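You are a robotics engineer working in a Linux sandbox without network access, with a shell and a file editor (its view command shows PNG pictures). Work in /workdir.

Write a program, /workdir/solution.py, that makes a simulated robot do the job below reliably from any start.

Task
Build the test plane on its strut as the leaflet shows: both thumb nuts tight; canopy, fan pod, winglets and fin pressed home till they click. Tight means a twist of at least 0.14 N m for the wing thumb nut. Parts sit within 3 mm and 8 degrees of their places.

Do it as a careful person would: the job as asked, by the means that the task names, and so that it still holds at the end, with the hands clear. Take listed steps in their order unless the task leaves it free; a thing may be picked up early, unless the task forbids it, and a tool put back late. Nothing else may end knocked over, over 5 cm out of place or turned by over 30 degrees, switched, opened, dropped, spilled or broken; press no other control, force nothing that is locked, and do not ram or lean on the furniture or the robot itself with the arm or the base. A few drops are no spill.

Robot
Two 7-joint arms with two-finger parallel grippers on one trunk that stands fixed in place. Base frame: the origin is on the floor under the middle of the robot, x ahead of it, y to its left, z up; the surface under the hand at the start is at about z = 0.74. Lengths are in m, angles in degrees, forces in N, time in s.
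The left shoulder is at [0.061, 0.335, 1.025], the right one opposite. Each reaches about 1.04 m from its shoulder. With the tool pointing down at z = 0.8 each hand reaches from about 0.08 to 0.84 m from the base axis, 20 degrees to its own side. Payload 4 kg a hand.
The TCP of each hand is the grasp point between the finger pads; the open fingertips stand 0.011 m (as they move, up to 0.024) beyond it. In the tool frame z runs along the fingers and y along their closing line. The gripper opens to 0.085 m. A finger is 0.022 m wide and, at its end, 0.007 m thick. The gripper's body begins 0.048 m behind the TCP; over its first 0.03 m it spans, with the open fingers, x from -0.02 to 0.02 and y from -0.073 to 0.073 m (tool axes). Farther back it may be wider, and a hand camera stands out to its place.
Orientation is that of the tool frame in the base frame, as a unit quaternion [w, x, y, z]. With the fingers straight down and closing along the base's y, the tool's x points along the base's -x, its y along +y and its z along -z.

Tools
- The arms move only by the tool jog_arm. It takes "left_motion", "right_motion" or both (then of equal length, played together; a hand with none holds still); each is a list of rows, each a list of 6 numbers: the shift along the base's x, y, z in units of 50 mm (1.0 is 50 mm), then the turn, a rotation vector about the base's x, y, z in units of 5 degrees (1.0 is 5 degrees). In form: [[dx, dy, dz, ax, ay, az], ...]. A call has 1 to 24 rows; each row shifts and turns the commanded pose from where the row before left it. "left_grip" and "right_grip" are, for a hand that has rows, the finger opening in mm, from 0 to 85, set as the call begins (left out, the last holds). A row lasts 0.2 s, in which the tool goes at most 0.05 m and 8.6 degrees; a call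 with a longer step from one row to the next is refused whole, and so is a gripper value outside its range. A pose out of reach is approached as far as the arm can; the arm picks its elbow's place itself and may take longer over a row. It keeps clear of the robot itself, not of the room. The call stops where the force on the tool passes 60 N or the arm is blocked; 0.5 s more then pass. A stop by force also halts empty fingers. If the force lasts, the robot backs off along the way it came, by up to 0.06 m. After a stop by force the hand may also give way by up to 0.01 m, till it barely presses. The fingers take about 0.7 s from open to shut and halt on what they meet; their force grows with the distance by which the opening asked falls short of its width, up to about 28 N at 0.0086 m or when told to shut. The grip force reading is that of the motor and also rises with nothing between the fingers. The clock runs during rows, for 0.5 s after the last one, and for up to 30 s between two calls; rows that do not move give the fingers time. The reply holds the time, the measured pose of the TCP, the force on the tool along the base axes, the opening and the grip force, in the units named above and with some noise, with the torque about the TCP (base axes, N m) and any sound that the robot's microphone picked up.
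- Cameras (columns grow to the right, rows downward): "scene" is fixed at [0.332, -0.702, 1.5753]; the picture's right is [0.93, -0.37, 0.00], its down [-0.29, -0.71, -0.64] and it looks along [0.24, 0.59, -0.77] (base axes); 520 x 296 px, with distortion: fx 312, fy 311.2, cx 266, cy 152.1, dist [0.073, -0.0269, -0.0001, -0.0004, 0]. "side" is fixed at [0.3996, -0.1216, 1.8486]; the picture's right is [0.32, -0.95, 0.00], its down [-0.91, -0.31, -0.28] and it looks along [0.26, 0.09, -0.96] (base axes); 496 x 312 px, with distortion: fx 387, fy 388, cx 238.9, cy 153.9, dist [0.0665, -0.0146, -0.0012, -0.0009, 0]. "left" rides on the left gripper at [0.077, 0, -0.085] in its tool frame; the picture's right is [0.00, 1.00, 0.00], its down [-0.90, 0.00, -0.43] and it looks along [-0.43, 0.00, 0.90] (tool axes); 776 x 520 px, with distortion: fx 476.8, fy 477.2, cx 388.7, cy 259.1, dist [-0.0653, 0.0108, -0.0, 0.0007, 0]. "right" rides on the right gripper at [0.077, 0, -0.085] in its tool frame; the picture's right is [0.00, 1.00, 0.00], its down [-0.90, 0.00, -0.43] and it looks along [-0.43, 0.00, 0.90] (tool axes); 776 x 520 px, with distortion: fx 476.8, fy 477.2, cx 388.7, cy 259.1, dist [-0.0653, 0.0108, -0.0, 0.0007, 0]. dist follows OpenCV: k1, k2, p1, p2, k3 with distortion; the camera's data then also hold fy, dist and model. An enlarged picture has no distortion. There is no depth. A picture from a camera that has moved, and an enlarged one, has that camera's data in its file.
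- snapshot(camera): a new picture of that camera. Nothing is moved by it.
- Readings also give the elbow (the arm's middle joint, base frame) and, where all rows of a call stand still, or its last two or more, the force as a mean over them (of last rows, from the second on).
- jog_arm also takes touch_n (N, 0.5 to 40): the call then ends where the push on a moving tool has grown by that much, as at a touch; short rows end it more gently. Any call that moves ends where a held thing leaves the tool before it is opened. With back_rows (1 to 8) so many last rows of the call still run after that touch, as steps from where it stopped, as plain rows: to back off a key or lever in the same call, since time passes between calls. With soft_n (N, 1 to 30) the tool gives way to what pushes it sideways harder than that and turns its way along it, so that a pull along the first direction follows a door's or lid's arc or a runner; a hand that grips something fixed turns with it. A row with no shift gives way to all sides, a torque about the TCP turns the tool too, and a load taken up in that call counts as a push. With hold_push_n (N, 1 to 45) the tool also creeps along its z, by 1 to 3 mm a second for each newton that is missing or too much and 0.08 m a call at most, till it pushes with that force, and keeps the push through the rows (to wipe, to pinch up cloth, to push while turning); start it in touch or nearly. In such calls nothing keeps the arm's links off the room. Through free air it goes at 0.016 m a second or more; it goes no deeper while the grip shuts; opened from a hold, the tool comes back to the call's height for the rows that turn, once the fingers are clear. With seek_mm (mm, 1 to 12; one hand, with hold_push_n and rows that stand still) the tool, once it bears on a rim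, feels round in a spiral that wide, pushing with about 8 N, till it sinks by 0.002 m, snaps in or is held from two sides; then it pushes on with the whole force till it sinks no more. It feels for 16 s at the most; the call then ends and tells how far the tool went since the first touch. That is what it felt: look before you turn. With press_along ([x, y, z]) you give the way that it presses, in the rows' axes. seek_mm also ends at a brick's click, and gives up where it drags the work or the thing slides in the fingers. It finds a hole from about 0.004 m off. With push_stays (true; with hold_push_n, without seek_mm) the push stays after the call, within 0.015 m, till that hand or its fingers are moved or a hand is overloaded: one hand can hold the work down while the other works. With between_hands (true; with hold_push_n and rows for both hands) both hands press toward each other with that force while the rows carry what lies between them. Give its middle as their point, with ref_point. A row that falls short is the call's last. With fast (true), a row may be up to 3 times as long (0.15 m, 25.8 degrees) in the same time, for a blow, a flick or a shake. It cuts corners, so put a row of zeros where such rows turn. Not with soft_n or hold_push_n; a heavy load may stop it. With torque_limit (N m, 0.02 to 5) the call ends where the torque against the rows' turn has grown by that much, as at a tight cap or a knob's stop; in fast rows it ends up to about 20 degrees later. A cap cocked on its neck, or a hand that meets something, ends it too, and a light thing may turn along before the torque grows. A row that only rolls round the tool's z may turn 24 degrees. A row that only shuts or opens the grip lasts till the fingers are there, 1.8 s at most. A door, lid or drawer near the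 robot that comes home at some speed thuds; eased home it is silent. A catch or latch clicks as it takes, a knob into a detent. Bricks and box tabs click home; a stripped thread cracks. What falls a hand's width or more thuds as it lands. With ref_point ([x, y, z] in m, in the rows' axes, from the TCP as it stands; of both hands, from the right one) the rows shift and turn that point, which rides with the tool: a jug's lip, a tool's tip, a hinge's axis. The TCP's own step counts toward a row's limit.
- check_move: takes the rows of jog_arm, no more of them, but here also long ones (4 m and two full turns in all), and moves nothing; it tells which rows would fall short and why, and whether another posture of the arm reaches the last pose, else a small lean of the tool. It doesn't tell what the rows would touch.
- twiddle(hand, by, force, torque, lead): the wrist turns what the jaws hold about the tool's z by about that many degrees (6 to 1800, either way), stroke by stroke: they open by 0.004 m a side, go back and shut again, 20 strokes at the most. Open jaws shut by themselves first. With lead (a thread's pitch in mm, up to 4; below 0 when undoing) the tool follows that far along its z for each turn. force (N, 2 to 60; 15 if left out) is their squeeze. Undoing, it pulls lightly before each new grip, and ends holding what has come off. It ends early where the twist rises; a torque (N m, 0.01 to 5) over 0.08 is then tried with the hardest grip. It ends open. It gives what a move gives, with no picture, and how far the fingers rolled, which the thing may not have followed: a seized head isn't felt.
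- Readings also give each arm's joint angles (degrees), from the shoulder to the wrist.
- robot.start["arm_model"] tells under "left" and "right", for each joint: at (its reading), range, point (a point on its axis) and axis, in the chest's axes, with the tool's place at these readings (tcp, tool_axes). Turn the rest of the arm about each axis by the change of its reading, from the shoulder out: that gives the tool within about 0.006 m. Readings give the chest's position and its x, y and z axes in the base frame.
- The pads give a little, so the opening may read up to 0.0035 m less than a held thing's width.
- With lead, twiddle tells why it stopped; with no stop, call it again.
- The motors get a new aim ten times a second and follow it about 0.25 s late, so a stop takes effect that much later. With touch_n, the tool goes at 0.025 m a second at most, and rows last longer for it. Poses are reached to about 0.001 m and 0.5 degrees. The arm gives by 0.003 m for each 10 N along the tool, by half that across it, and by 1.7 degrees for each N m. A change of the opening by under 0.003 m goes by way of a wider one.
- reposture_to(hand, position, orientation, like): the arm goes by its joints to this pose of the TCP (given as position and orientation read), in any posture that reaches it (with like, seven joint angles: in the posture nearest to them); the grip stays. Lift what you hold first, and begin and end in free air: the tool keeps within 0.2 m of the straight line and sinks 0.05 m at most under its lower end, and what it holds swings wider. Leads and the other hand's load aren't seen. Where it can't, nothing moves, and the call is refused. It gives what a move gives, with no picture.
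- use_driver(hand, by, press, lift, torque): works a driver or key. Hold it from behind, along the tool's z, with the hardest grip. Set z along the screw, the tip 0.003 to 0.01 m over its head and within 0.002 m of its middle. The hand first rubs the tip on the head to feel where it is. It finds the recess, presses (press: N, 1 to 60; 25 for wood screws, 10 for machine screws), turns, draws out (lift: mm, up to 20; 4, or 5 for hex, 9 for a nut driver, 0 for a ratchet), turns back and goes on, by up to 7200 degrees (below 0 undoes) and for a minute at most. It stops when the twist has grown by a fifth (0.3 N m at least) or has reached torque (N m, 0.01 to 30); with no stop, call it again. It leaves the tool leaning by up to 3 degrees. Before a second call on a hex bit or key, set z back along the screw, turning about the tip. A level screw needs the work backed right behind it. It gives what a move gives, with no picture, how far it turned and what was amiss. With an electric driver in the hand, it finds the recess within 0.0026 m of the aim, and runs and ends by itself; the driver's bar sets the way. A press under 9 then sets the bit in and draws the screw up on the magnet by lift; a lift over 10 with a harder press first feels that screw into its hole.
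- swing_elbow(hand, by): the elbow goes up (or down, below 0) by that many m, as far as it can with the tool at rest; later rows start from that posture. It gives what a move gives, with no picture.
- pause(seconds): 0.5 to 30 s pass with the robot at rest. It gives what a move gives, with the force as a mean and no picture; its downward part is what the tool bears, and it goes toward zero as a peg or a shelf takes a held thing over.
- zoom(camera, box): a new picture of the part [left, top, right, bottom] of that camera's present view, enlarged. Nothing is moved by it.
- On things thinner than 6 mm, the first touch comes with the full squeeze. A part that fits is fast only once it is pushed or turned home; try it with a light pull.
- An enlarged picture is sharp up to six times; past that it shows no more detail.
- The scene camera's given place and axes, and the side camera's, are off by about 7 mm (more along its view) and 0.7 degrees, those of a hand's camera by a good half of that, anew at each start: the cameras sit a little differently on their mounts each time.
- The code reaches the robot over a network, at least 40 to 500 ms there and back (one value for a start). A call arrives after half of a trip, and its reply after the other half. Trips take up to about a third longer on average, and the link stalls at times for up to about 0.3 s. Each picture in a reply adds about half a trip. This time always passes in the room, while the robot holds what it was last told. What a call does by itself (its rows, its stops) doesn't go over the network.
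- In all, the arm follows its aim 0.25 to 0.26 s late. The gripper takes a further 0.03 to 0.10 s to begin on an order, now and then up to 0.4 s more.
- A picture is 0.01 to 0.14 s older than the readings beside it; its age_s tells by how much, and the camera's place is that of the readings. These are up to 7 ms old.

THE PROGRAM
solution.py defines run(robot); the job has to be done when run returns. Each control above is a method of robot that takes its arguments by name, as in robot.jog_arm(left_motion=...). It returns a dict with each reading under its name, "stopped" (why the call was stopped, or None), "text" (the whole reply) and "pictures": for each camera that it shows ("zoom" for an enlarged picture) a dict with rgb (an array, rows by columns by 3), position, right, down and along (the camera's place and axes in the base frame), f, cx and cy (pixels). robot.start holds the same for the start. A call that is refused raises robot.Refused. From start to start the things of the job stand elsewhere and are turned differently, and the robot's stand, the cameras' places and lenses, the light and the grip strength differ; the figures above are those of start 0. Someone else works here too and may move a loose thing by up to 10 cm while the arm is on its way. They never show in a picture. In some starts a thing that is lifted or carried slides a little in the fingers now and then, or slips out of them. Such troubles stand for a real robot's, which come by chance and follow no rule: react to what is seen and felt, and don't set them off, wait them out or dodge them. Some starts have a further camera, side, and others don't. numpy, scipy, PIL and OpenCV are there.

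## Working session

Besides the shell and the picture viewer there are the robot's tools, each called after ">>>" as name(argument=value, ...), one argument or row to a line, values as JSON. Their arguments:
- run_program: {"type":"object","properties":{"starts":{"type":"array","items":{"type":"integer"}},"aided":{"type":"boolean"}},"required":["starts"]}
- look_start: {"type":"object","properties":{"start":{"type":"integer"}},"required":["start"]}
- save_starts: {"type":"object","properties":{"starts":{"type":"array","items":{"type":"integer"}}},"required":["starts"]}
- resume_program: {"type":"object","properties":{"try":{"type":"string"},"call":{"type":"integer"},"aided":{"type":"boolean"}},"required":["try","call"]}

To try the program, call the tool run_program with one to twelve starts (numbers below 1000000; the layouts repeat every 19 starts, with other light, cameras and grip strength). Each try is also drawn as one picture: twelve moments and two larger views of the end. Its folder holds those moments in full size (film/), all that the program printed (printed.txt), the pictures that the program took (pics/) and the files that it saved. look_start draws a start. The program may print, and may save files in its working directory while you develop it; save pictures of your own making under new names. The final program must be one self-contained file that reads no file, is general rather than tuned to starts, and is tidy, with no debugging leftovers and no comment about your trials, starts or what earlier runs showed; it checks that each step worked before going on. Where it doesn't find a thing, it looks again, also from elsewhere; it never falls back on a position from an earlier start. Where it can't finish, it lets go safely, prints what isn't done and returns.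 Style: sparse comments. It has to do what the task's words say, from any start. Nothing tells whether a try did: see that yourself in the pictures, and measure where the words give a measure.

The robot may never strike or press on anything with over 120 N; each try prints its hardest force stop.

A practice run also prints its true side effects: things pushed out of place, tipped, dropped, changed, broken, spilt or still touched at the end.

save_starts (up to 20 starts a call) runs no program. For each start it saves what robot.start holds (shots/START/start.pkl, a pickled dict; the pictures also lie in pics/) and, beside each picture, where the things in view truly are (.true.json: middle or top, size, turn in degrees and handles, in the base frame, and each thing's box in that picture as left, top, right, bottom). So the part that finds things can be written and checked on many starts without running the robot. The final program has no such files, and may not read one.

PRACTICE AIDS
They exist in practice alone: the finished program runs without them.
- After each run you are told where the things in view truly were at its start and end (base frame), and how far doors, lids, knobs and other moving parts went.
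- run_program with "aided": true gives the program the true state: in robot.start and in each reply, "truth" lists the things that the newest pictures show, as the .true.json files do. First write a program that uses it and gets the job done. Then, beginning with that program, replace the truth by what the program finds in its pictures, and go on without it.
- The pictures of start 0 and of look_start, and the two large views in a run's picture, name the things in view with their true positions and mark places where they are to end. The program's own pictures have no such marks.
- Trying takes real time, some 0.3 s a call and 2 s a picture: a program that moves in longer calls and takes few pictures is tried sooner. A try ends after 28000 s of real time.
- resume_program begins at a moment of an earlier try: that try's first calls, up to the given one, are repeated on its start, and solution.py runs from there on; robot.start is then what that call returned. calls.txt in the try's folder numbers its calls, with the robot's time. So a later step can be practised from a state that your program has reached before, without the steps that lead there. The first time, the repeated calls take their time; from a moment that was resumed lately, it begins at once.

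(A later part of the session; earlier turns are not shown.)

```bash
cd /workdir && cat src/b_shapes.py && cat sim_plan.py dev.py real_plan.py
```

```text
# ------------------------------------------------- the kit, in mm, x forward

def blade(outline, half, colour, edges=True):
    return Solid([(x, s * half, z) for x, z in outline for s in (1, -1)], colour, edges)


def tube(x0, x1, z, r, colour, edges=True):
    return Solid([(x, a, z + b) for a, b, _ in ring(0, 0, 0, r, 24) for x in (x0, x1)], colour, edges)


def brick(half_x, half_y, height, corner, colour):
    return Shape([Solid(np.vstack([oblong(0, 0, z, half_x, half_y, corner) for z in (0, height)]), colour)])


def fuselage_shape():
    def rib(x, half, top, depth):
        return [(x, s * half * w, top - depth * d) for s in (1, -1) for w, d in ((0.8, 0), (1, 0.3), (1, 0.7), (0.6, 1))]

    body = (rib(-128, 9.5, 0, 15) + rib(-90, 17, 0, 26) + rib(-35, 24, 0, 36) + rib(138, 24, 0, 36)
            + rib(154, 20.5, -2, 31) + rib(166, 12, -6, 22))
    solids = [Solid(body, "white", False), Solid(rib(166, 12, -6, 22) + rib(177, 2, -15, 4), "orange", False),
              tube(-161, -128, -7, 5, "dark", False), box((-200.6, -160.9), 21.9, (-13.5, 0), "dark"),
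              box((46.2, 139.9), 15.9, (0, 5.3), "wood"), box(60.2, 34.5, (-80, -74), "white", False),
              box(20, 7, (-74, -30), "white", False)]
    for s in (1, -1):
        solids += [box(24, sorted((s * 20.9, s * 48.1)), (-6, 0.01), "white"),
                   rod(STUD_X, s * STUD_Y, [(0, 2), (21, 2)], "white", False, 8),
                   rod(TAIL_X, s * 16, [(0, 2), (4, 2), (8, 0.8)], "white", False, 8)]
    holes = [(-56.35, 0, 0, 12, 6.1), (-92.4, 0, 0, 12, 6.1), (-117.5, 0, 0, 3, 3), (58.8, 0, 5.3, 7.35, 12.3),
             (93.05, 0, 5.3, 22.5, 11.8), (127.35, 0, 5.3, 7.3, 11.3), (TAIL_X, 0, 0, 10, 2.2)]
    return Shape(solids, [(oblong(*h), EZ) for h in holes], 2)


def wing_shape():
    def rib(y, front, back, thick):
        foil = (0, .3), (.03, 0), (1, 0), (1, .08), (.7, .6), (.45, .93), (.3, 1), (.15, .88), (.05, .62)
        return [(front + (back - front) * u, y, thick * v) for u, v in foil]

    root, band, tip = (25.1, -33.2, 7.9), (19.4, -28.6, 7.5), (17.3, -26.9, 7.3)
    solids = [Solid(rib(50, *root) + rib(-50, *root) + rib(112, *band) + rib(-112, *band), "white"),
              Solid(np.r_[oblong(-2.2, 0, 22.6, 20, 9, 3), oblong(-2.2, 0, 2, 21, 9.5, 3)], "white")]
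    marks = [(oblong(-2.1, 0, 22.6, 10, 2.8), EZ)]
    for s in (1, -1):
        solids += [Solid(rib(s * 112, *band) + rib(s * 135.2, *tip), "orange"),
                   box((-25.9, 16), sorted((s * 135.2, s * 147.2)), (0, 10.7), "orange")]
        marks += [(oblong(-4.1, s * 141.2, 10.7, 8.9, 2.6), EZ), (ring(0, s * STUD_Y, 9.2, 8.7), EZ),
                  (ring(0, s * STUD_Y, 9.2, 3, 12), EZ)]
    return Shape(solids, marks, 2)


def tailplane_shape():
    outline = (20.2, 22.1), (6.1, 62.3), (-18.1, 62.3), (-20.2, 22.1)
    plate = Solid([(x, s * y, z) for x, y in outline for s in (1, -1) for z in (0, 4.5)], "orange")
    return Shape([plate], [(oblong(0, 0, 4.5, 9.3, 2.2), EZ)] + [(ring(0, y, 4.5, 2.3, 12), EZ) for y in (16, -16)])


def canopy_shape():
    front = (0, 50.4, 18.8), (8, 50.4, 18.8), (15.5, 47.4, 18.4), (20.4, 40.6, 16.3), (23, 30, 7)
    rear = (0, 50.4, 18.8), (16, 49.5, 18.8), (20.4, 44.7, 16.3), (23, 37, 7)
    levels = [oblong(s * x / 2, 0, z, x / 2, y, 5.4) for s, end in ((1, front), (-1, rear)) for z, x, y in end]
    return Shape([Solid(np.vstack(levels), "navy")], [(oblong(0, 0, 0, 47.9, 16.4), -EZ)])


def servo_shape():
    ears = [box(x, 5.9, (15, 17.1), "dark") for x in ((-16, -11.4), (11.4, 16))]
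    labels = [box(8, y, (4, 11), "yellow", False) for y in ((-5.9, -5.8), (5.8, 5.9))]
    return Shape(ears + labels + [box(11.4, 5.9, (0, 22.4), "dark"), rod(5.5, 0, [(22.4, 5.7), (28, 5.7)], "dark"),
                         rod(5.5, 0, [(28, 5.7), (29.5, 5.7)], "white")], gap=1)


def rack_shape():
    return Shape([box(24, (-152, 72), (0, 17), "dark")], [(oblong(0, 50.3, 17, 10, 3.5), EZ)], 2)


STUD_X, STUD_Y, TAIL_X = 3.8, 38.0, -180.75
DECK_HEIGHT, THREAD_PITCH = 80 * MM, 0.8 * MM
FUSELAGE, RACK = fuselage_shape(), rack_shape()
SHAPES = {
    "nose weight": brick(7, 11, 22, 0.3, "yellow"),
    "battery": brick(22, 11.5, 29.5, 1.5, "yellow"),
    "receiver": brick(7, 12, 29.6, 1.2, "green"),
    "servo": servo_shape(),
    "canopy": canopy_shape(),
    "tailplane": tailplane_shape(),
    "wing": wing_shape(),
    "thumb nut": Shape([rod(0, 0, [(3.5, 9.85), (11.6, 9.85)], "red", n=24), rod(0, 0, [(0, 6.2), (3.5, 6.2)], "red")],
                       [(ring(0, 0, 11.6, 2.9, 12), EZ)]),
    "winglet": Shape([blade([(-16, 6.3), (16, 6.3), (-7.8, 38.1), (-21.1, 38.1)], 2, "red"),
                      box(8, 2, (0, 6.3), "red")], gap=1),
    "fan pod": Shape([tube(-20, 14, 31, 15, "dark"), tube(14, 21.1, 31, 15.4, "orange"),
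                      box(13.7, 4.5, (10.4, 17), "dark"), box(9, 2.4, (0, 10.4), "dark")]),
    "aerial": Shape([rod(0, 0, [(9.6, 4.9), (24.5, 4.9), (29.3, 3.3)], "dark"),
                     rod(0, 0, [(29.3, 3.3), (54, 2.9), (56, 1.8)], "dark"),
                     rod(0, 0, [(0, 2.4), (9.6, 2.4)], "yellow")], gap=1),
    "fin": Shape([blade([(-20, 12.4), (20, 12.4), (-6, 68.5), (-24, 68.5)], 2, "navy"),
                  box(9, 2, (0, 12.4), "navy")], gap=1),
}
# Only these marks tell the top of a brick from its bottom.
LABELS = {"battery": Shape([box(1, 1, 1, edges=False)], [(ring(x, 0, 29.5, 1.55, 12), EZ) for x in (17.2, -17.2)]),
          "receiver": Shape([box(1, 1, 1, edges=False)], [(oblong(0, 0, 29.6, 2.5, 1.3), EZ)], 0.5)}


# ---------------------------------------------------------------- the hand

CAMERA_IN_TOOL = pose([0.0768, 0, -0.0843], turn(EY, -25.42) @ turn(EZ, 90))


def tip_beyond(opening):
    """How far the fingertips stand beyond the TCP (mm) at this opening (mm)."""
    return np.sqrt(57.15 ** 2 - (opening / 2 - 6) ** 2) - 32.4


@functools.cache
def gripper(opening, whole=True):
    """The fingers in the tool frame, with or without the wrist and camera behind them."""
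    w, tip = opening / 2, tip_beyond(opening)
    elbow = 68 + w * 0.12, -62 - w * 0.55

    def link(half, *outline):
        return [Solid([(x, s * y, z) for y, z in outline for x in (half, -half)], edges=False) for s in (1, -1)]

    pad = [(x * a, u, tip - h) for a, h in ((7, 0), (9.8, 1.2), (11, 4), (11, 37.5)) for x in (1, -1) for u in (0, 6.7)]
    solids = [Solid([(x, s * (w + u), z) for x, u, z in pad], edges=False) for s in (1, -1)]
    solids += link(13, (w + 6, tip - 6), (w + 12, tip - 6), (w + 14, tip - 12), (w + 14, tip - 40), (w + 6, tip - 40))
    solids += link(18, (w, tip - 38), (w + 14, tip - 38), (w + 32, tip - 45), (w + 33, tip - 56), elbow,
                   (elbow[0] - 6, elbow[1] - 10), (30, -100), (5, -85), (w - 1, tip - 50))
    if whole:
        camera = [(x, y, z) for x, z in ((63, -95), (89, -81), (100, -104), (73, -116), (38, -126), (38, -114))
                  for y in (21, -21)]
        solids += [box(19.5, 32, (-100, -49), edges=False), rod(0, 0, [(-98, 39), (-310, 44)], edges=False, n=12),
                   Solid(camera, edges=False), box((-57, 82), 47, (-168, -140), edges=False),
                   box((-56, -35), 20, (-120, -78), edges=False)]
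    return Shape(solids)
from dev import *
class FakeRobot:
    def __init__(s,start): s.start=start
def fake_floor(F):
    fl=Floor([],[]); P=apply(inv(F),fl.points)/MM; x,y=P[...,0],P[...,1]
    mat=(np.abs(y)<405)&(x<580)&(x>-900)
    taken=~mat|((np.abs(x)<205)&(y<-200))
    for cx,cy,a,b in((268,87,24,7),(268,-87,24,7),(359,41,17,5),(359,-41,17,5)): taken|=(np.abs(x-cx)<a)&(np.abs(y-cy)<b)
    taken|=(x<-645)&(np.abs(y)<120)
    fl.bare=~taken&(fl.points[...,0]>0.3); fl.raise_over(taken); return fl
def world(s):
    parts,F=true_things(s); st=pk(f'shots/{s}/start.pkl'); robot=FakeRobot(st)
    hands=[Hand(robot,side,st,Ear()) for side in('left','right')]
    sc=Scene(F,leaflet()); sc.floor=fake_floor(F); sc.rack=F@pose([-0.276,0.04,-0.08])
    for p,(_,slot) in zip(sc.parts[-4:],RACK_SLOTS): p.T=sc.rack@slot; p.depth=RACK_DEPTH
    if s==5: parts.append(('thumb nut',pose([0.718,0.188,0.74]),0))
    for n,T,tl in parts:
        p=[p for p in sc.parts if p.kind==n and p.T is None]
        if not p: continue
        if tl>0:
            T=turned(T,turn(T[:3,1],tl*{(2,'tailplane'):-1}.get((s,n),1)),apply(T,p[0].shape.middle)); T=shifted(T,EZ*max(0,0.74-apply(T,p[0].shape.corners)[:,2].min()))
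        else: T=shifted(T,EZ*((0.74 if T[2,3]<0.748 else 0.754)-T[2,3]))
        p[0].T=T
    return sc,hands
def tell(m,part): 
    if not m.grasp: return 'DRAG'
    t=lambda w:f"{angle(w.poses[0][:3,2],-EZ):.0f}"
    return f"{m.hand.side[0]}{'' if m.offset is not None else '>relay'} w{m.grasp.width:.0f} {t(m.pick[0])}/{t(m.put[0])}"+(f" roll{angle(m.offset[:3,2],EZ):.0f}" if m.offset is not None and m.offset[2,2]<0.9999 else '')+f" c{m.cost:.1f}"+('*' if len(m.pick[1].poses)>2 else '')
def play(sc,hands):
    pl=Planner(sc,hands); out=[]
    for place in sc.places:
        for k in range(6):
            c=pl.choose(place)
            if not c: out.append(place.kind.upper()+' FAIL'); break
            p,m=c
            if m.cost>1.5 or m.offset is None: out.append(p.kind+' '+tell(m,p)+('' if not m.grasp or m.grasp.square else ' skew'))
            p.T=m.landing
            if m.offset is not None: break
        if not c or m.offset is None: p=[p for p in sc.parts if p.kind==place.kind and not p.mounted][0]
        p.T=sc.seat(place); p.mounted=True; sc.filled[place]=p
    return ' | '.join(out)
if __name__=='__main__':
  for s in map(int,sys.argv[1].split(',')) if len(sys.argv)>1 else range(19):
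    t0=time.time(); out=play(*world(s)); print(s,f'{time.time()-t0:.0f}s',out,flush=True)
import os; os.environ['OMP_NUM_THREADS']=os.environ['OPENBLAS_NUM_THREADS']='1'
import glob,pickle,sys,time
from PIL import Image, ImageDraw
def load(upto='z'):
    g={}
    src=''.join(open(f).read() for f in sorted(glob.glob('/workdir/src/*.py')) if f.split('/')[-1][0]<=upto)
    (not os.path.exists('/workdir/_all.py') or open('/workdir/_all.py').read()!=src) and open('/workdir/_all.py','w').write(src)
load()
from _all import *
def pk(f): return pickle.load(open(f,'rb'))
def overlay(view,items,crop=True,size=600,others=(),gain=1.3):
    pts=[]
    for shape,T in items:
        s=shape.seen_edges(apply(inv(T),view.T[:3,3])); X=apply(T,shape.at[s]); X=X[~view.hidden(X,others)]
        pts.append(view.project(X))
    pts=np.vstack(pts)
    if crop and len(pts): lo=np.maximum(pts.min(0)-12,0).astype(int); hi=np.minimum(pts.max(0)+12,view.size).astype(int)
    else: lo=np.zeros(2,int); hi=view.size
    sc=size/max(hi-lo)
    im=Image.fromarray(np.clip(view.rgb[lo[1]:hi[1],lo[0]:hi[0]]*float(gain),0,255).astype(np.uint8)).resize(tuple(((hi-lo)*sc).astype(int)),Image.BICUBIC)
    d=ImageDraw.Draw(im)
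    for p in (pts-lo+0.5)*sc-0.5: d.rectangle([p[0]-0.5,p[1]-0.5,p[0]+0.5,p[1]+0.5],fill=(255,0,255))
    return im
def stack(ims,out='/workdir/pics/m.png',cols=3):
    W=max(i.width for i in ims); rows=[ims[i:i+cols] for i in range(0,len(ims),cols)]
    im=Image.new('RGB',(max(sum(i.width for i in r) for r in rows),sum(max(i.height for i in r) for r in rows))); y=0
    for r in rows:
        x=0
        for i in r: im.paste(i,(x,y)); x+=i.width
        y+=max(i.height for i in r)
    im.save(out)
def desc(T): return f"{np.round(T[:3,3]*1000,2)} ypr {np.round(Rotation.from_matrix(T[:3,:3]).as_euler('ZYX',degrees=True),2)}"
def rect(view,T,ra,rb,res=0.1,grid=5,gain=1.3):
    """picture rectified on the xy plane of pose T (mm)"""
    A=np.arange(ra[0],ra[1],res); B=np.arange(rb[1],rb[0],-res)
    X=np.stack(np.broadcast_arrays(A[None,:],B[:,None],0.),-1)*MM
    uv=view.project(apply(T,X)).astype(np.float32)
    im=Image.fromarray(np.clip(cv2.remap(view.rgb,uv[...,0],uv[...,1],cv2.INTER_CUBIC)*gain,0,255).astype(np.uint8))
    d=ImageDraw.Draw(im)
    for g in np.arange(np.ceil(ra[0]/grid),ra[1]/grid)*grid:
        x=(g-ra[0])/res; d.text((x-3,0),f'{g:.0f}',fill=(255,255,0))
        for h in np.arange(np.ceil(rb[0]/grid),rb[1]/grid)*grid:
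            y=(rb[1]-h)/res; d.line([x-2,y,x+2,y],fill=(255,0,255)); d.line([x,y-2,x,y+2],fill=(255,0,255))
    for h in np.arange(np.ceil(rb[0]/grid),rb[1]/grid)*grid: d.text((0,(rb[1]-h)/res-5),f'{h:.0f}',fill=(255,255,0))
    return im
def fit_dims(build,P,groups,reach=1.0,free=None,prior=1.5):
    """one Gauss-Newton step on the dimensions P; groups: (views,T)"""
    from scipy.spatial import cKDTree
    shape=build(**P); keys=[k for k in P if free is None or k in free]
    D=[]
    for k in keys:
        s2=build(**{**P,k:P[k]+0.02})
        key=lambda s:np.c_[s.at*1000,3*np.abs(s.along),2*(s.n1+s.n2)]
        j=cKDTree(key(s2)).query(key(shape))[1]
        d=(s2.at[j]-shape.at); d-=s2.along[j]*(d*s2.along[j]).sum(1)[:,None]; d/=0.02
        d[norm(d)>3*MM]=0; D.append(d)
    rows=[]; n=len(keys); ng=len(groups)
    for gi,(views,T,slack) in enumerate(groups):
        for v in views:
            e=find_edges(v,shape,T,reach*MM)
            if e is None: continue
            J=np.stack([((v.project(e["at"]+1e-4*a)-e["pixels"])*e["normal"]).sum(1) for a in np.eye(3)],1)/1e-4/e['scale']
            A=np.zeros((len(J),n+6*ng))
            A[:,:n]=np.stack([((d[e['seen']]@T[:3,:3].T)*J).sum(1) for d in D],1)*prior
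            A[:,n+6*gi:n+6*gi+6]=np.c_[J,np.cross(e['at']-T[:3,3],J)]*slack
            rows.append(np.c_[A,e['offset']/e['scale'],e['strength']])
    rows=np.vstack(rows); A,r,s=rows[:,:-2],rows[:,-2],rows[:,-1]; step=np.zeros(A.shape[1])
    for width in np.array([.8,.5,.35,.3,.3])*reach*MM:
        w=s/(1+((r-A@step)/width)**2)**2/(0.5*MM)**2
        step=np.linalg.solve(A.T@(A*w[:,None])+np.eye(len(step)),A.T@(w*r))
    return {**P,**{k:round(float(P[k]+prior*step[i]),2) for i,k in enumerate(keys)}}
def fingers(pic):
    R=Rotation.from_quat(np.roll(pic['quat'],-1)).as_matrix()
    return [(FING,pose(pic['tcp'],R))]
FING=Shape([box(15,(39,60),(-60,14)),box(15,(-60,-39),(-60,14))])
import json
NAMES={'nose weight':'nose weight','flight battery':'battery','receiver':'receiver','tail servo':'servo','main wing':'wing','tailplane':'tailplane','aerial':'aerial','canopy':'canopy','fan pod':'fan pod','tail fin':'fin','wing thumb nut':'thumb nut','winglet':'winglet'}
def load_views(folder,pat='*'):
    mounts={'left':np.eye(4),'right':np.eye(4)}; V={}
    for f in sorted(glob.glob(f'{folder}/{pat}.pkl')):
        n=f.split('/')[-1][:-4]
        if not n.startswith(('left','right')): continue
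        d=pk(f); v=View(d,mounts[n.split('_')[0]]); v.tool=d['tool']; v.blockers=[(gripper(round(d['opening']),False),d['tool'])]; V[n]=v
    return V
def true_things(s):
    best=[]
    for f in glob.glob(f'/workdir/shots/{s%19}/pics/*.true.json'):
        t=json.load(open(f))['things']
        if len(t)>len(best): best=t
    out=[]
    for t in best:
        if t['name'] in NAMES:
            n=NAMES[t['name']]; R=turn(EZ,t['yaw']+180); out.append((n,pose(np.array(t['centre'])-R@SHAPES[n].middle,R),t['tilt']))
    fin=[t for t in best if 'fin' in t['name']][0]['centre']
    return out,pose([fin[0]+0.04,fin[1]+0.278,0.82],turn(EZ,90))
def run_view(folder,name):
    d=pk(f'/workdir/runs/{folder}/{name}.pk'); d['rgb']=np.array(Image.open(f'/workdir/runs/{folder}/{name}.jpg'))
    v=View(d,d['mount']); v.blockers=[(gripper(round(d['opening']),False),d['tool'])]; v.tool=d['tool']; v.name=name; return v
def run_fits(folder,name): return [f for f in pk(f'/workdir/runs/{folder}/fits.pk') if f[0]==name]
def shape_of(k): return FUSELAGE if k in('joined','fuselage') else RACK if k=='rack' else SHAPES[k]
def survey_of(folder):
    st=pk(sorted(glob.glob(f'/workdir/runs/{folder}/state*.pk'))[0]); first=int(sorted(glob.glob(f'/workdir/runs/{folder}/state*.pk'))[0][-6:-3]); V=[]
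    for f in sorted(glob.glob(f'/workdir/runs/{folder}/v*.pk')):
        n=f.split('/')[-1][:-3]
        if int(n[1:])<=first:
            v=run_view(folder,n); m,o,_=st['hands'][pk(f)['side']=='right']; v.mount=m; v.stated=shifted(v.stated,-o); V.append(v)
    return st,V
def scene_of(st):
    sc=Scene(st['plane'],leaflet()); sc.rack=st['rack']
    sc.floor=Floor([],[]); sc.floor.bare=st['floor'][0]; sc.floor.top=np.where(st['floor'][1]<0.745,TABLE_Z,st['floor'][1].astype(float))
    for p,x in zip(sc.parts,st['parts']): p.__dict__.update(x)
    sc.filled={sc.places[i]:sc.parts[j] for i,j in st['filled'].items()}; return sc
from sim_plan import *
for folder in sys.argv[1:]:
    st,V=survey_of(folder); sc=scene_of(st); s=int(folder.split('start')[1])%19
    sc.floor=Floor(V,sc.things()); start=pk(f'shots/{s}/start.pkl'); robot=FakeRobot(start)
    hands=[Hand(robot,side,start,Ear()) for side in('left','right')]
    print(folder,s,[p.kind for p in sc.parts if p.T is None],end=' ')
    try: print(play(sc,hands),flush=True)
    except Exception as e: print('EXC',e)
```

```bash
cd /workdir && cat src/d_hand.py && grep -n -i 'tailplane' runs/038_start78/log.txt | cut -c1-220 | head -50
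```

```text
# ------------------------------------------------------------------ motion

class Trouble(Exception):
    """A step did not work; it may be tried again."""


STILL = [0.0] * 6
TRAVEL_Z, STEEPEST = 0.97, 72


def rows_between(A, B, speed=48 * MM):
    shift, spin = B[:3, 3] - A[:3, 3], rotvec(B[:3, :3] @ A[:3, :3].T)
    if norm(shift) < 1e-5 and norm(spin) < 0.01:
        return []
    n = int(np.ceil(max(norm(shift) / speed, norm(spin) / 8.4)))
    return [[float(v) for v in np.r_[shift / n / 0.05, spin / n / 5]]] * n


def nearest_on(path, point):
    spots = [a + (b - a) * np.clip((point - a) @ (b - a) / (norm(b - a) ** 2 + 1e-12), 0, 1) for a, b in zip(path, path[1:])]
    return min(spots, key=lambda spot: norm(spot - point))


def flipped(wrist):
    """The other set of wrist angles that gives the same turn."""
    return (wrist * [1, -1, 1] + [0, 180, 0]) % 360 - 180


class Ear:
    """Counts the catches that have clicked and not popped open again."""

    def __init__(self):
        self.clicks = 0

    def listen(self, reply):
        for line in reply["text"].splitlines():
            if line.startswith("heard: "):
                self.clicks += line.count("snap") - line.count("pop")
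        return reply


class Hand:
    """One arm with its gripper and camera. `aim` follows the commanded pose of the tool."""
    UPPER, FORE, WRIST = 0.4210, 0.3145, 0.3095

    def __init__(self, robot, side, start, ear):
        self.robot, self.side, self.ear = robot, side, ear
        model = start["arm_model"][side]
        joints = apply(pose(start["chest position"], np.array(start["chest axes"]).T), model["point"])
        self.mirror = -np.sign(model["axis"][0][2])
        self.shoulder = np.r_[joints[0, :2], joints[1, 2]]
        self.home = pose(self.shoulder + [0.24, 0, 0.03], UPRIGHT)
        self.mount, self.offset = np.eye(4), np.zeros(3)
        self.lens = View(start["pictures"][side], self.mount)
        self.failed, self.holding = [], False
        self.take(robot.start)
        self.aim, self.aim_known = self.at, False

    def arm(self, T):
        """From the shoulder to the wrist, for one pose or many."""
        return T[..., :3, 3] - self.WRIST * T[..., :3, 2] - self.shoulder

    def spare(self, T):
        """By how much the arm could stretch further."""
        return self.UPPER + self.FORE - norm(self.arm(T))

    def posture(self, T):
        """The joint angles with the elbow up, and whether the wrist is then bent the usual way."""
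        x, y, z = np.moveaxis(self.arm(T), -1, 0)
        a, b = self.UPPER, self.FORE
        c = np.clip(np.sqrt(x * x + y * y + z * z), 0.25, a + b - 1e-6)
        pan = np.arctan2(y, x)
        lean = np.arccos(np.clip(z / c, -1, 1)) - np.arccos((a * a + c * c - b * b) / (2 * a * c))
        bend = np.pi - np.arccos((a * a + b * b - c * c) / (2 * a * b))
        forearm = Rotation.from_euler("zy", np.c_[np.ravel(-pan), np.ravel(-lean - bend)]).as_matrix()
        M = forearm.reshape(T.shape[:-2] + (3, 3)) @ T[..., :3, :3]
        wrist = np.degrees(np.stack([np.arctan2(M[..., 1, 2], M[..., 0, 2]), np.arccos(np.clip(M[..., 2, 2], -1, 1)),
                                     np.arctan2(-M[..., 2, 1], M[..., 2, 0])], -1))
        usual = np.all(np.abs(wrist - [0, 62.5, 0]) < [110, 50.5, 145], -1) & (c > 0.3) & (self.spare(T) > 0)
        keep = usual | (np.abs(wrist).max(-1) <= np.abs(flipped(wrist)).max(-1))
        wrist = np.where(keep[..., None], wrist, flipped(wrist))
        joints = np.concatenate([np.degrees(np.stack([-pan, lean, 0 * pan, bend], -1)), wrist], -1)
        return joints * np.resize([self.mirror, 1], 7), usual

    def within_reach(self, T, spare=6 * MM):
        """The pose, drawn towards the shoulder as far as the arm's length demands."""
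        arm, T = self.arm(T), T.copy()
        room = np.sqrt(np.maximum((self.UPPER + self.FORE - spare) ** 2 - arm[..., 2] ** 2, 0))
        T[..., :2, 3] += arm[..., :2] * np.minimum(room / norm(arm[..., :2]) - 1, 0)[..., None]
        return T

    def overhead(self, T):
        T = T.copy()
        T[..., 2, 3] = np.maximum(T[..., 2, 3], TRAVEL_Z)
        return self.within_reach(T, 20 * MM)

    def strain(self, T):
        """What it costs the arm to work at a pose: more where it has failed before, infinite where it cannot."""
        spare, arm, tilt = self.spare(T), self.arm(T), np.degrees(np.arccos(np.clip(-T[..., 2, 2], -1, 1)))
        inwards = -np.sign(self.shoulder[1]) * np.degrees(np.arctan2(arm[..., 1], arm[..., 0]))
        joints, usual = self.posture(np.array([T, self.overhead(T)]))
        able = (spare > 7 * MM) & (tilt < STEEPEST) & (inwards > -70) & (inwards < 58)
        able &= np.all(np.abs(joints[..., 3:]) < [138, 150, 113, 150], (0, -1))
        cost = tilt / 50 + 15 * np.maximum(0.025 - spare, 0) + np.maximum(inwards - 35, 0) / 100 + 1.5 * ~usual.all(0)
        for F in self.failed:
            cost += (norm((T - F)[..., :3, 3]) < 0.09) & (np.einsum("...ij,ij", T[..., :3, :3], F[:3, :3]) > 2.94)
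        return np.where(able, cost, np.inf)

    def take(self, reply):
        self.reply = reply
        w, x, y, z = reply[self.side + "_orientation"]
        self.at = pose(reply[self.side + "_position"] - self.offset, Rotation.from_quat([x, y, z, w]).as_matrix())
        self.opening = reply[self.side + "_grip_width"] / MM
        self.joints = np.array(reply[self.side + "_joint angles"])
        self.force = np.array(reply[self.side + "_ft_force"])
        return reply

    def call(self, control, **arguments):
        try:
            return self.take(self.ear.listen(getattr(self.robot, control)(**arguments)))
        except self.robot.Refused as error:
            self.aim, self.aim_known = self.at, False
            raise Trouble(f"the {self.side} arm refuses: {error}") from error

    def jog(self, rows, grip=None, **options):
        for i in range(0, len(rows), 24):
            options[self.side + "_motion"] = rows[i:i + 24]
            if grip is not None:
                options[self.side + "_grip"], self.holding = float(np.clip(grip, 0, 85)), grip == 0
            if self.call("jog_arm", **options)["stopped"]:
                break

    def follow(self, legs, grip=None, rest=1, **options):
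        """Goes through (pose, step length) pairs on straight lines; tells whether it got to the last."""
        poses = [self.aim] + [T for T, _ in legs]
        rows = [row for A, (B, speed) in zip(poses, legs) for row in rows_between(A, B, speed)]
        self.jog(rows + [STILL] * max(rest, not rows), grip, **options)
        distance, turning = apart(self.at, poses[-1])
        if "on the row's line" in self.reply["text"]:
            self.aim = pose(nearest_on([T[:3, 3] for T in poses], self.at[:3, 3]), self.at[:3, :3])
        elif self.reply["stopped"] or "out of reach" in self.reply["text"]:
            self.aim, self.aim_known = self.at, False
        else:
            self.aim = poses[-1].copy()
            if norm(self.force) < 3:
                self.aim[:3, :3] = turn(rotvec(self.at[:3, :3] @ self.aim[:3, :3].T), 0.3) @ self.aim[:3, :3]
        return not self.reply["stopped"] and distance < 7 * MM and turning < 2.5

    def line(self, T, speed=25 * MM, **options):
        return self.follow([(T, speed)], **options)

    def home_in(self, T, tolerance):
        """Every move ends a little off its aim, so small ones follow until one ends close enough."""
        for _ in range(4):
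            if apart(self.at, T)[0] > tolerance:
                self.line(shifted(self.aim, 0.6 * (T - self.at)[:3, 3]), 2 * MM, rest=0)

    def grip(self, opening):
        self.jog([STILL], opening)

    def push(self, direction, force, **options):
        self.jog([STILL] * 6, hold_push_n=force, press_along=direction.tolist(), **options)
        self.aim, self.aim_known = self.at, False

    def roll(self, degrees, grip, **options):
        """Sets the fingers, then turns the tool about its own axis; tells whether it got all the way."""
        n = int(abs(degrees) / 23) + 1
        self.jog([STILL] * 2 + [STILL[:3] + (self.aim[:3, 2] * degrees / n / 5).tolist()] * n, grip, **options)
        self.aim = self.at if self.reply["stopped"] else self.aim @ pose(R=turn(EZ, degrees))
        return not self.reply["stopped"]

    def twist(self, torque):
        """Gives what is between the fingers up to a quarter turn; tells whether it met the torque."""
        reply = self.call("twiddle", hand=self.side, by=90, lead=THREAD_PITCH / MM, torque=torque)
        self.aim, self.aim_known = self.at, False
        return "torque asked" in reply["text"]

    def reposture(self, T):
        x, y, z, w = Rotation.from_matrix(T[:3, :3]).as_quat()
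        goal = dict(hand=self.side, position=(T[:3, 3] + self.offset).tolist(), orientation=[w, x, y, z])
        joints = self.posture(T)[0]
        try:
            self.call("reposture_to", like=joints.tolist(), **goal)
        except Trouble:
            self.call("reposture_to", like=[*joints[:4].tolist(), *flipped(joints[4:]).tolist()], **goal)
        self.aim_known = not self.reply["stopped"]
        self.aim = T if self.aim_known else self.at

    def crossing(self, A, B):
        """Poses from A to B, turning the way round that keeps the last joint within its range. The tool's lean
        turns along, so that a load stays level, if the wrist allows."""
        first, last = (rotvec(swing(-EZ, T[:3, 2])) for T in (A, B))
        start, end = (heading(turn(lean, -1) @ T[:3, 0]) for lean, T in ((first, A), (last, B)))
        before, after = self.posture(np.array([A, B]))[0]
        expected = heading(self.arm(B)) - heading(self.arm(A)) - self.mirror * (after - before)[6]
        yaw = end - start + 360 * np.round((expected - end + start) / 360)
        for along in (yaw, 0):
            change = turn(EZ, -along) @ last - first
            n = int(np.ceil(max(1, norm(B[:3, 3] - A[:3, 3]) / 0.044, np.hypot(yaw, norm(change)) / 8)))
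            route = [self.within_reach(pose(A[:3, 3] + u * (B - A)[:3, 3], turn(turn(EZ, u * along) @ (first + u * change), 1)
                                            @ turn(EZ, start + u * yaw) @ UPRIGHT)) for u in np.arange(1, n + 1) / n]
            if self.posture(np.array(route))[1].all():
                break
        return route

    def travel(self, way_in, way_out=(), grip=None):
        """Leaves by one list of poses, crosses at the travelling height and comes in by another."""
        start, end = self.overhead(([self.aim] + list(way_out))[-1]), self.overhead(way_in[0])
        straight = self.posture(np.array([start, end]))[1].all() and self.joints[5] > 0
        legs = [(T, 15 * MM) for T in way_out] + [(start, 35 * MM)]
        arrived = self.follow(legs + [(T, 48 * MM) for T in self.crossing(start, end) if straight], grip, rest=0)
        if self.reply["stopped"] or self.at[2, 3] < TRAVEL_Z - 0.05:
            self.failed.append(way_in[-1])
            raise Trouble(f"the {self.side} hand was stopped on its way")
        if not (straight and arrived and self.aim_known and abs(self.joints[2]) < 18):
            self.reposture(end)
        if apart(end, way_in[-1])[0] > 0.1 * MM and not self.follow([(T, 30 * MM) for T in way_in]):
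            self.failed.append(way_in[-1])
            raise Trouble(f"the {self.side} hand does not get there")

    def picture(self, target=None, radius=0.0):
        """A view of the hand's camera, enlarged around the target if there is one."""
        if target is None:
            reply, name = self.robot.snapshot(camera=self.side), self.side
        else:
            lens = self.lens
            lens.stated = self.at @ CAMERA_IN_TOOL
            share = radius * lens.f[0] / norm(target - lens.T[:3, 3]) / (lens.size[1] / 2)
            half = lens.size / 2 * np.clip(share, 0.25, 1)
            centre = np.clip(lens.project(target), half, lens.size - half)
            reply, name = self.robot.zoom(camera=self.side, box=[int(v) for v in np.r_[centre - half, centre + half]]), "zoom"
        view = View(self.ear.listen(reply)["pictures"][name], self.mount)
        view.stated = shifted(view.stated, -self.offset)
        view.blockers = [(gripper(round(self.opening), False), self.at)]
        return view

    def viewpoint(self, target, distance, yaw, lean=0):
        """A pose from which the camera looks at the target, leaning outwards as far as needed."""
        outwards = unit(cross(target - self.shoulder, EZ))
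        for more in range(0, 61, 5):
            R = turn(outwards, more) @ turn(EZ, yaw) @ UPRIGHT @ turn(EY, lean)
            T = pose(target - R @ apply(CAMERA_IN_TOOL, EZ * distance), R)
            if self.spare(T) > 0.03 and self.strain(T) < np.inf and self.posture(np.array([T, self.overhead(T)]))[1].all():
                return T
        return None
57:  recognise tailplane 15 () {} [666.3 772.1 752.5] [116.  -30.3   1.4] 1.0s
313:   fit either_end tailplane score 0.94 n591 moved [-0.1 -0.6 -1.6] [-1.2 -3.2  0.5]
314:   fit either_end tailplane score 0.54 n587 moved [-0.  -0.   0.1] [-0.1  0.2 -0. ]
315:== MOVE tailplane left relay w36 sqFalse tilt 24/24 cost 2.5 from [666.5 773.1 751.1] [116.5 -33.5  -0.1] to [398.8 180.  751.2] [-180.   -33.5   -0.1]
319:   fit check tailplane score 0.87 n932 moved [-0.  0.  0.] [-0. -0.  0.]
326:!! TROUBLE the fingers missed the tailplane
327:!! step the fingers missed the tailplane
332:  sightings tailplane 2 0 [] true ([0.671, 0.758, 0.742], 110.0, 180)
336:  recognise tailplane 2 () {} [671.4 758.5 740.2] [-70.2   0.   -0. ] 0.6s
337:  sightings tailplane 2 2 [[671.0, 760.0, 741.0]] true ([0.671, 0.758, 0.742], 110.0, 180)
345:   fit either_end tailplane score 0.94 n678 moved [-0.  -0.1  0.1] [0. 0. 0.]
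346:   fit either_end tailplane score 0.93 n678 moved [-0.   0.   0.3] [ 0. -0.  0.]
347:   fit either_end tailplane score 0.50 n678 moved [-0.  0.  0.] [0.1 0.  0.1]
348:   fit either_end tailplane score 0.50 n678 moved [ 0.  -0.   0.2] [ 0.   0.  -0.1]
349:== MOVE tailplane left relay w40 sqTrue tilt 10/10 cost 0.9 from [671.3 758.6 740.3] [-70.1  -0.    0. ] to [400. 120. 740.] [120.   0.   0.]
353:   fit check tailplane score 0.94 n928 moved [-0.   0.1  0. ] [ 0.1  0.  -0. ]
354:   fit check tailplane score 0.94 n928 moved [-0.   0.   0.2] [ 0. -0.  0.]
359:!! TROUBLE the fingers missed the tailplane
360:!! step the fingers missed the tailplane
365:  sightings tailplane 2 0 [] true ([0.671, 0.758, 0.742], 110.0, 180)
369:  recognise tailplane 2 () {} [671.4 758.6 740.4] [-70.1   0.   -0. ] 0.6s
370:  sightings tailplane 2 2 [[671.0, 760.0, 741.0]] true ([0.671, 0.758, 0.742], 110.0, 180)
378:   fit either_end tailplane score 0.94 n678 moved [ 0.  -0.2  0. ] [ 0.   0.1 -0. ]
379:   fit either_end tailplane score 0.93 n678 moved [-0.   0.   0.3] [-0.  0.  0.]
380:   fit either_end tailplane score 0.49 n678 moved [-0.  0.  0.] [ 0.1 -0.1  0. ]
381:   fit either_end tailplane score 0.48 n678 moved [ 0.  -0.   0.3] [ 0.   0.  -0.1]
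382:== MOVE tailplane left relay w40 sqTrue tilt 25/25 cost 1.8 from [671.2 758.6 740.3] [-70.1   0.   -0. ] to [400. 120. 740.] [150.   0.   0.]
386:   fit check tailplane score 0.92 n928 moved [-0.1  0.   0. ] [-0.   0.1  0. ]
387:   fit check tailplane score 0.91 n928 moved [-0.   0.   0.3] [-0. -0.  0.]
405:  sightings tailplane 2 0 [[412.0, 99.0, 748.0]] true ([0.411, 0.095, 0.742], 143.0, 180)
415:  sightings tailplane 2 2 [[413.0, 105.0, 748.0]] true ([0.411, 0.095, 0.742], 143.0, 180)
417:== FOUND tailplane [411.   95.7 742.4] up [-0.  0.  1.] tilt 0 score 0.86 alike 0.95 5.6s true ([0.411, 0.095, 0.742], 143.0, 180)
427:   fit either_end tailplane score 0.91 n678 moved [0.  0.3 0.1] [-0.2  0.1  0.4]
428:   fit either_end tailplane score 0.89 n678 moved [0.  0.  0.2] [-0.  0.  0.]
429:   fit either_end tailplane score 0.46 n678 moved [-0. -0. -0.] [ 0.3  0.  -0.1]
430:   fit either_end tailplane score 0.47 n678 moved [0.  0.3 0.1] [0. 0. 0.]
455:== MOVE tailplane left mount w40 sqTrue tilt 0/0 cost 0.0 from [411.2  95.9 740.2] [-36.7   0.   -0. ] to [626.2 259.5 819.7] [90.4 -0.  -0. ]
460:   fit check tailplane score 0.90 n944 moved [ 0.1 -0.5  0.1] [-0.3 -0.4 -0.1]
461:   fit check tailplane score 0.89 n944 moved [-0.  -0.   0.2] [-0. -0. -0.]
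470:   hold tailplane  [ 1.4 -0.6  0.1] [ 0.  -0.1  0. ] true ([0.6, 0.3, -0.3], 180, 0)
478:   fit in_place tailplane score 0.95 n254 moved [ 0.6  0.7 -0.2] [0.1 0.1 0. ]
479:   fit in_place tailplane score 0.93 n254 moved [ 0.5  0.6 -2.7] [-0.3  0.1  0. ]
480:   fit in_place tailplane score 0.43 n266 moved [-0.3  0.  -0. ] [-0.8  0.1  0.6]
481:   fit in_place tailplane score 0.27 n266 moved [-0.  -0.1 -0.3] [-0.1  0.   0.1]
483:== SITS tailplane [ 0.6  0.7 -0.2] [0.  0.1 0.1] ([0.625, 0.26, 0.822], -90.0, 180)
484:== DONE tailplane
865:   fit aligned tailplane score 0.96 n324 moved [-0.1  0.3  0. ] [ 0.  -0.  -0.1]
```

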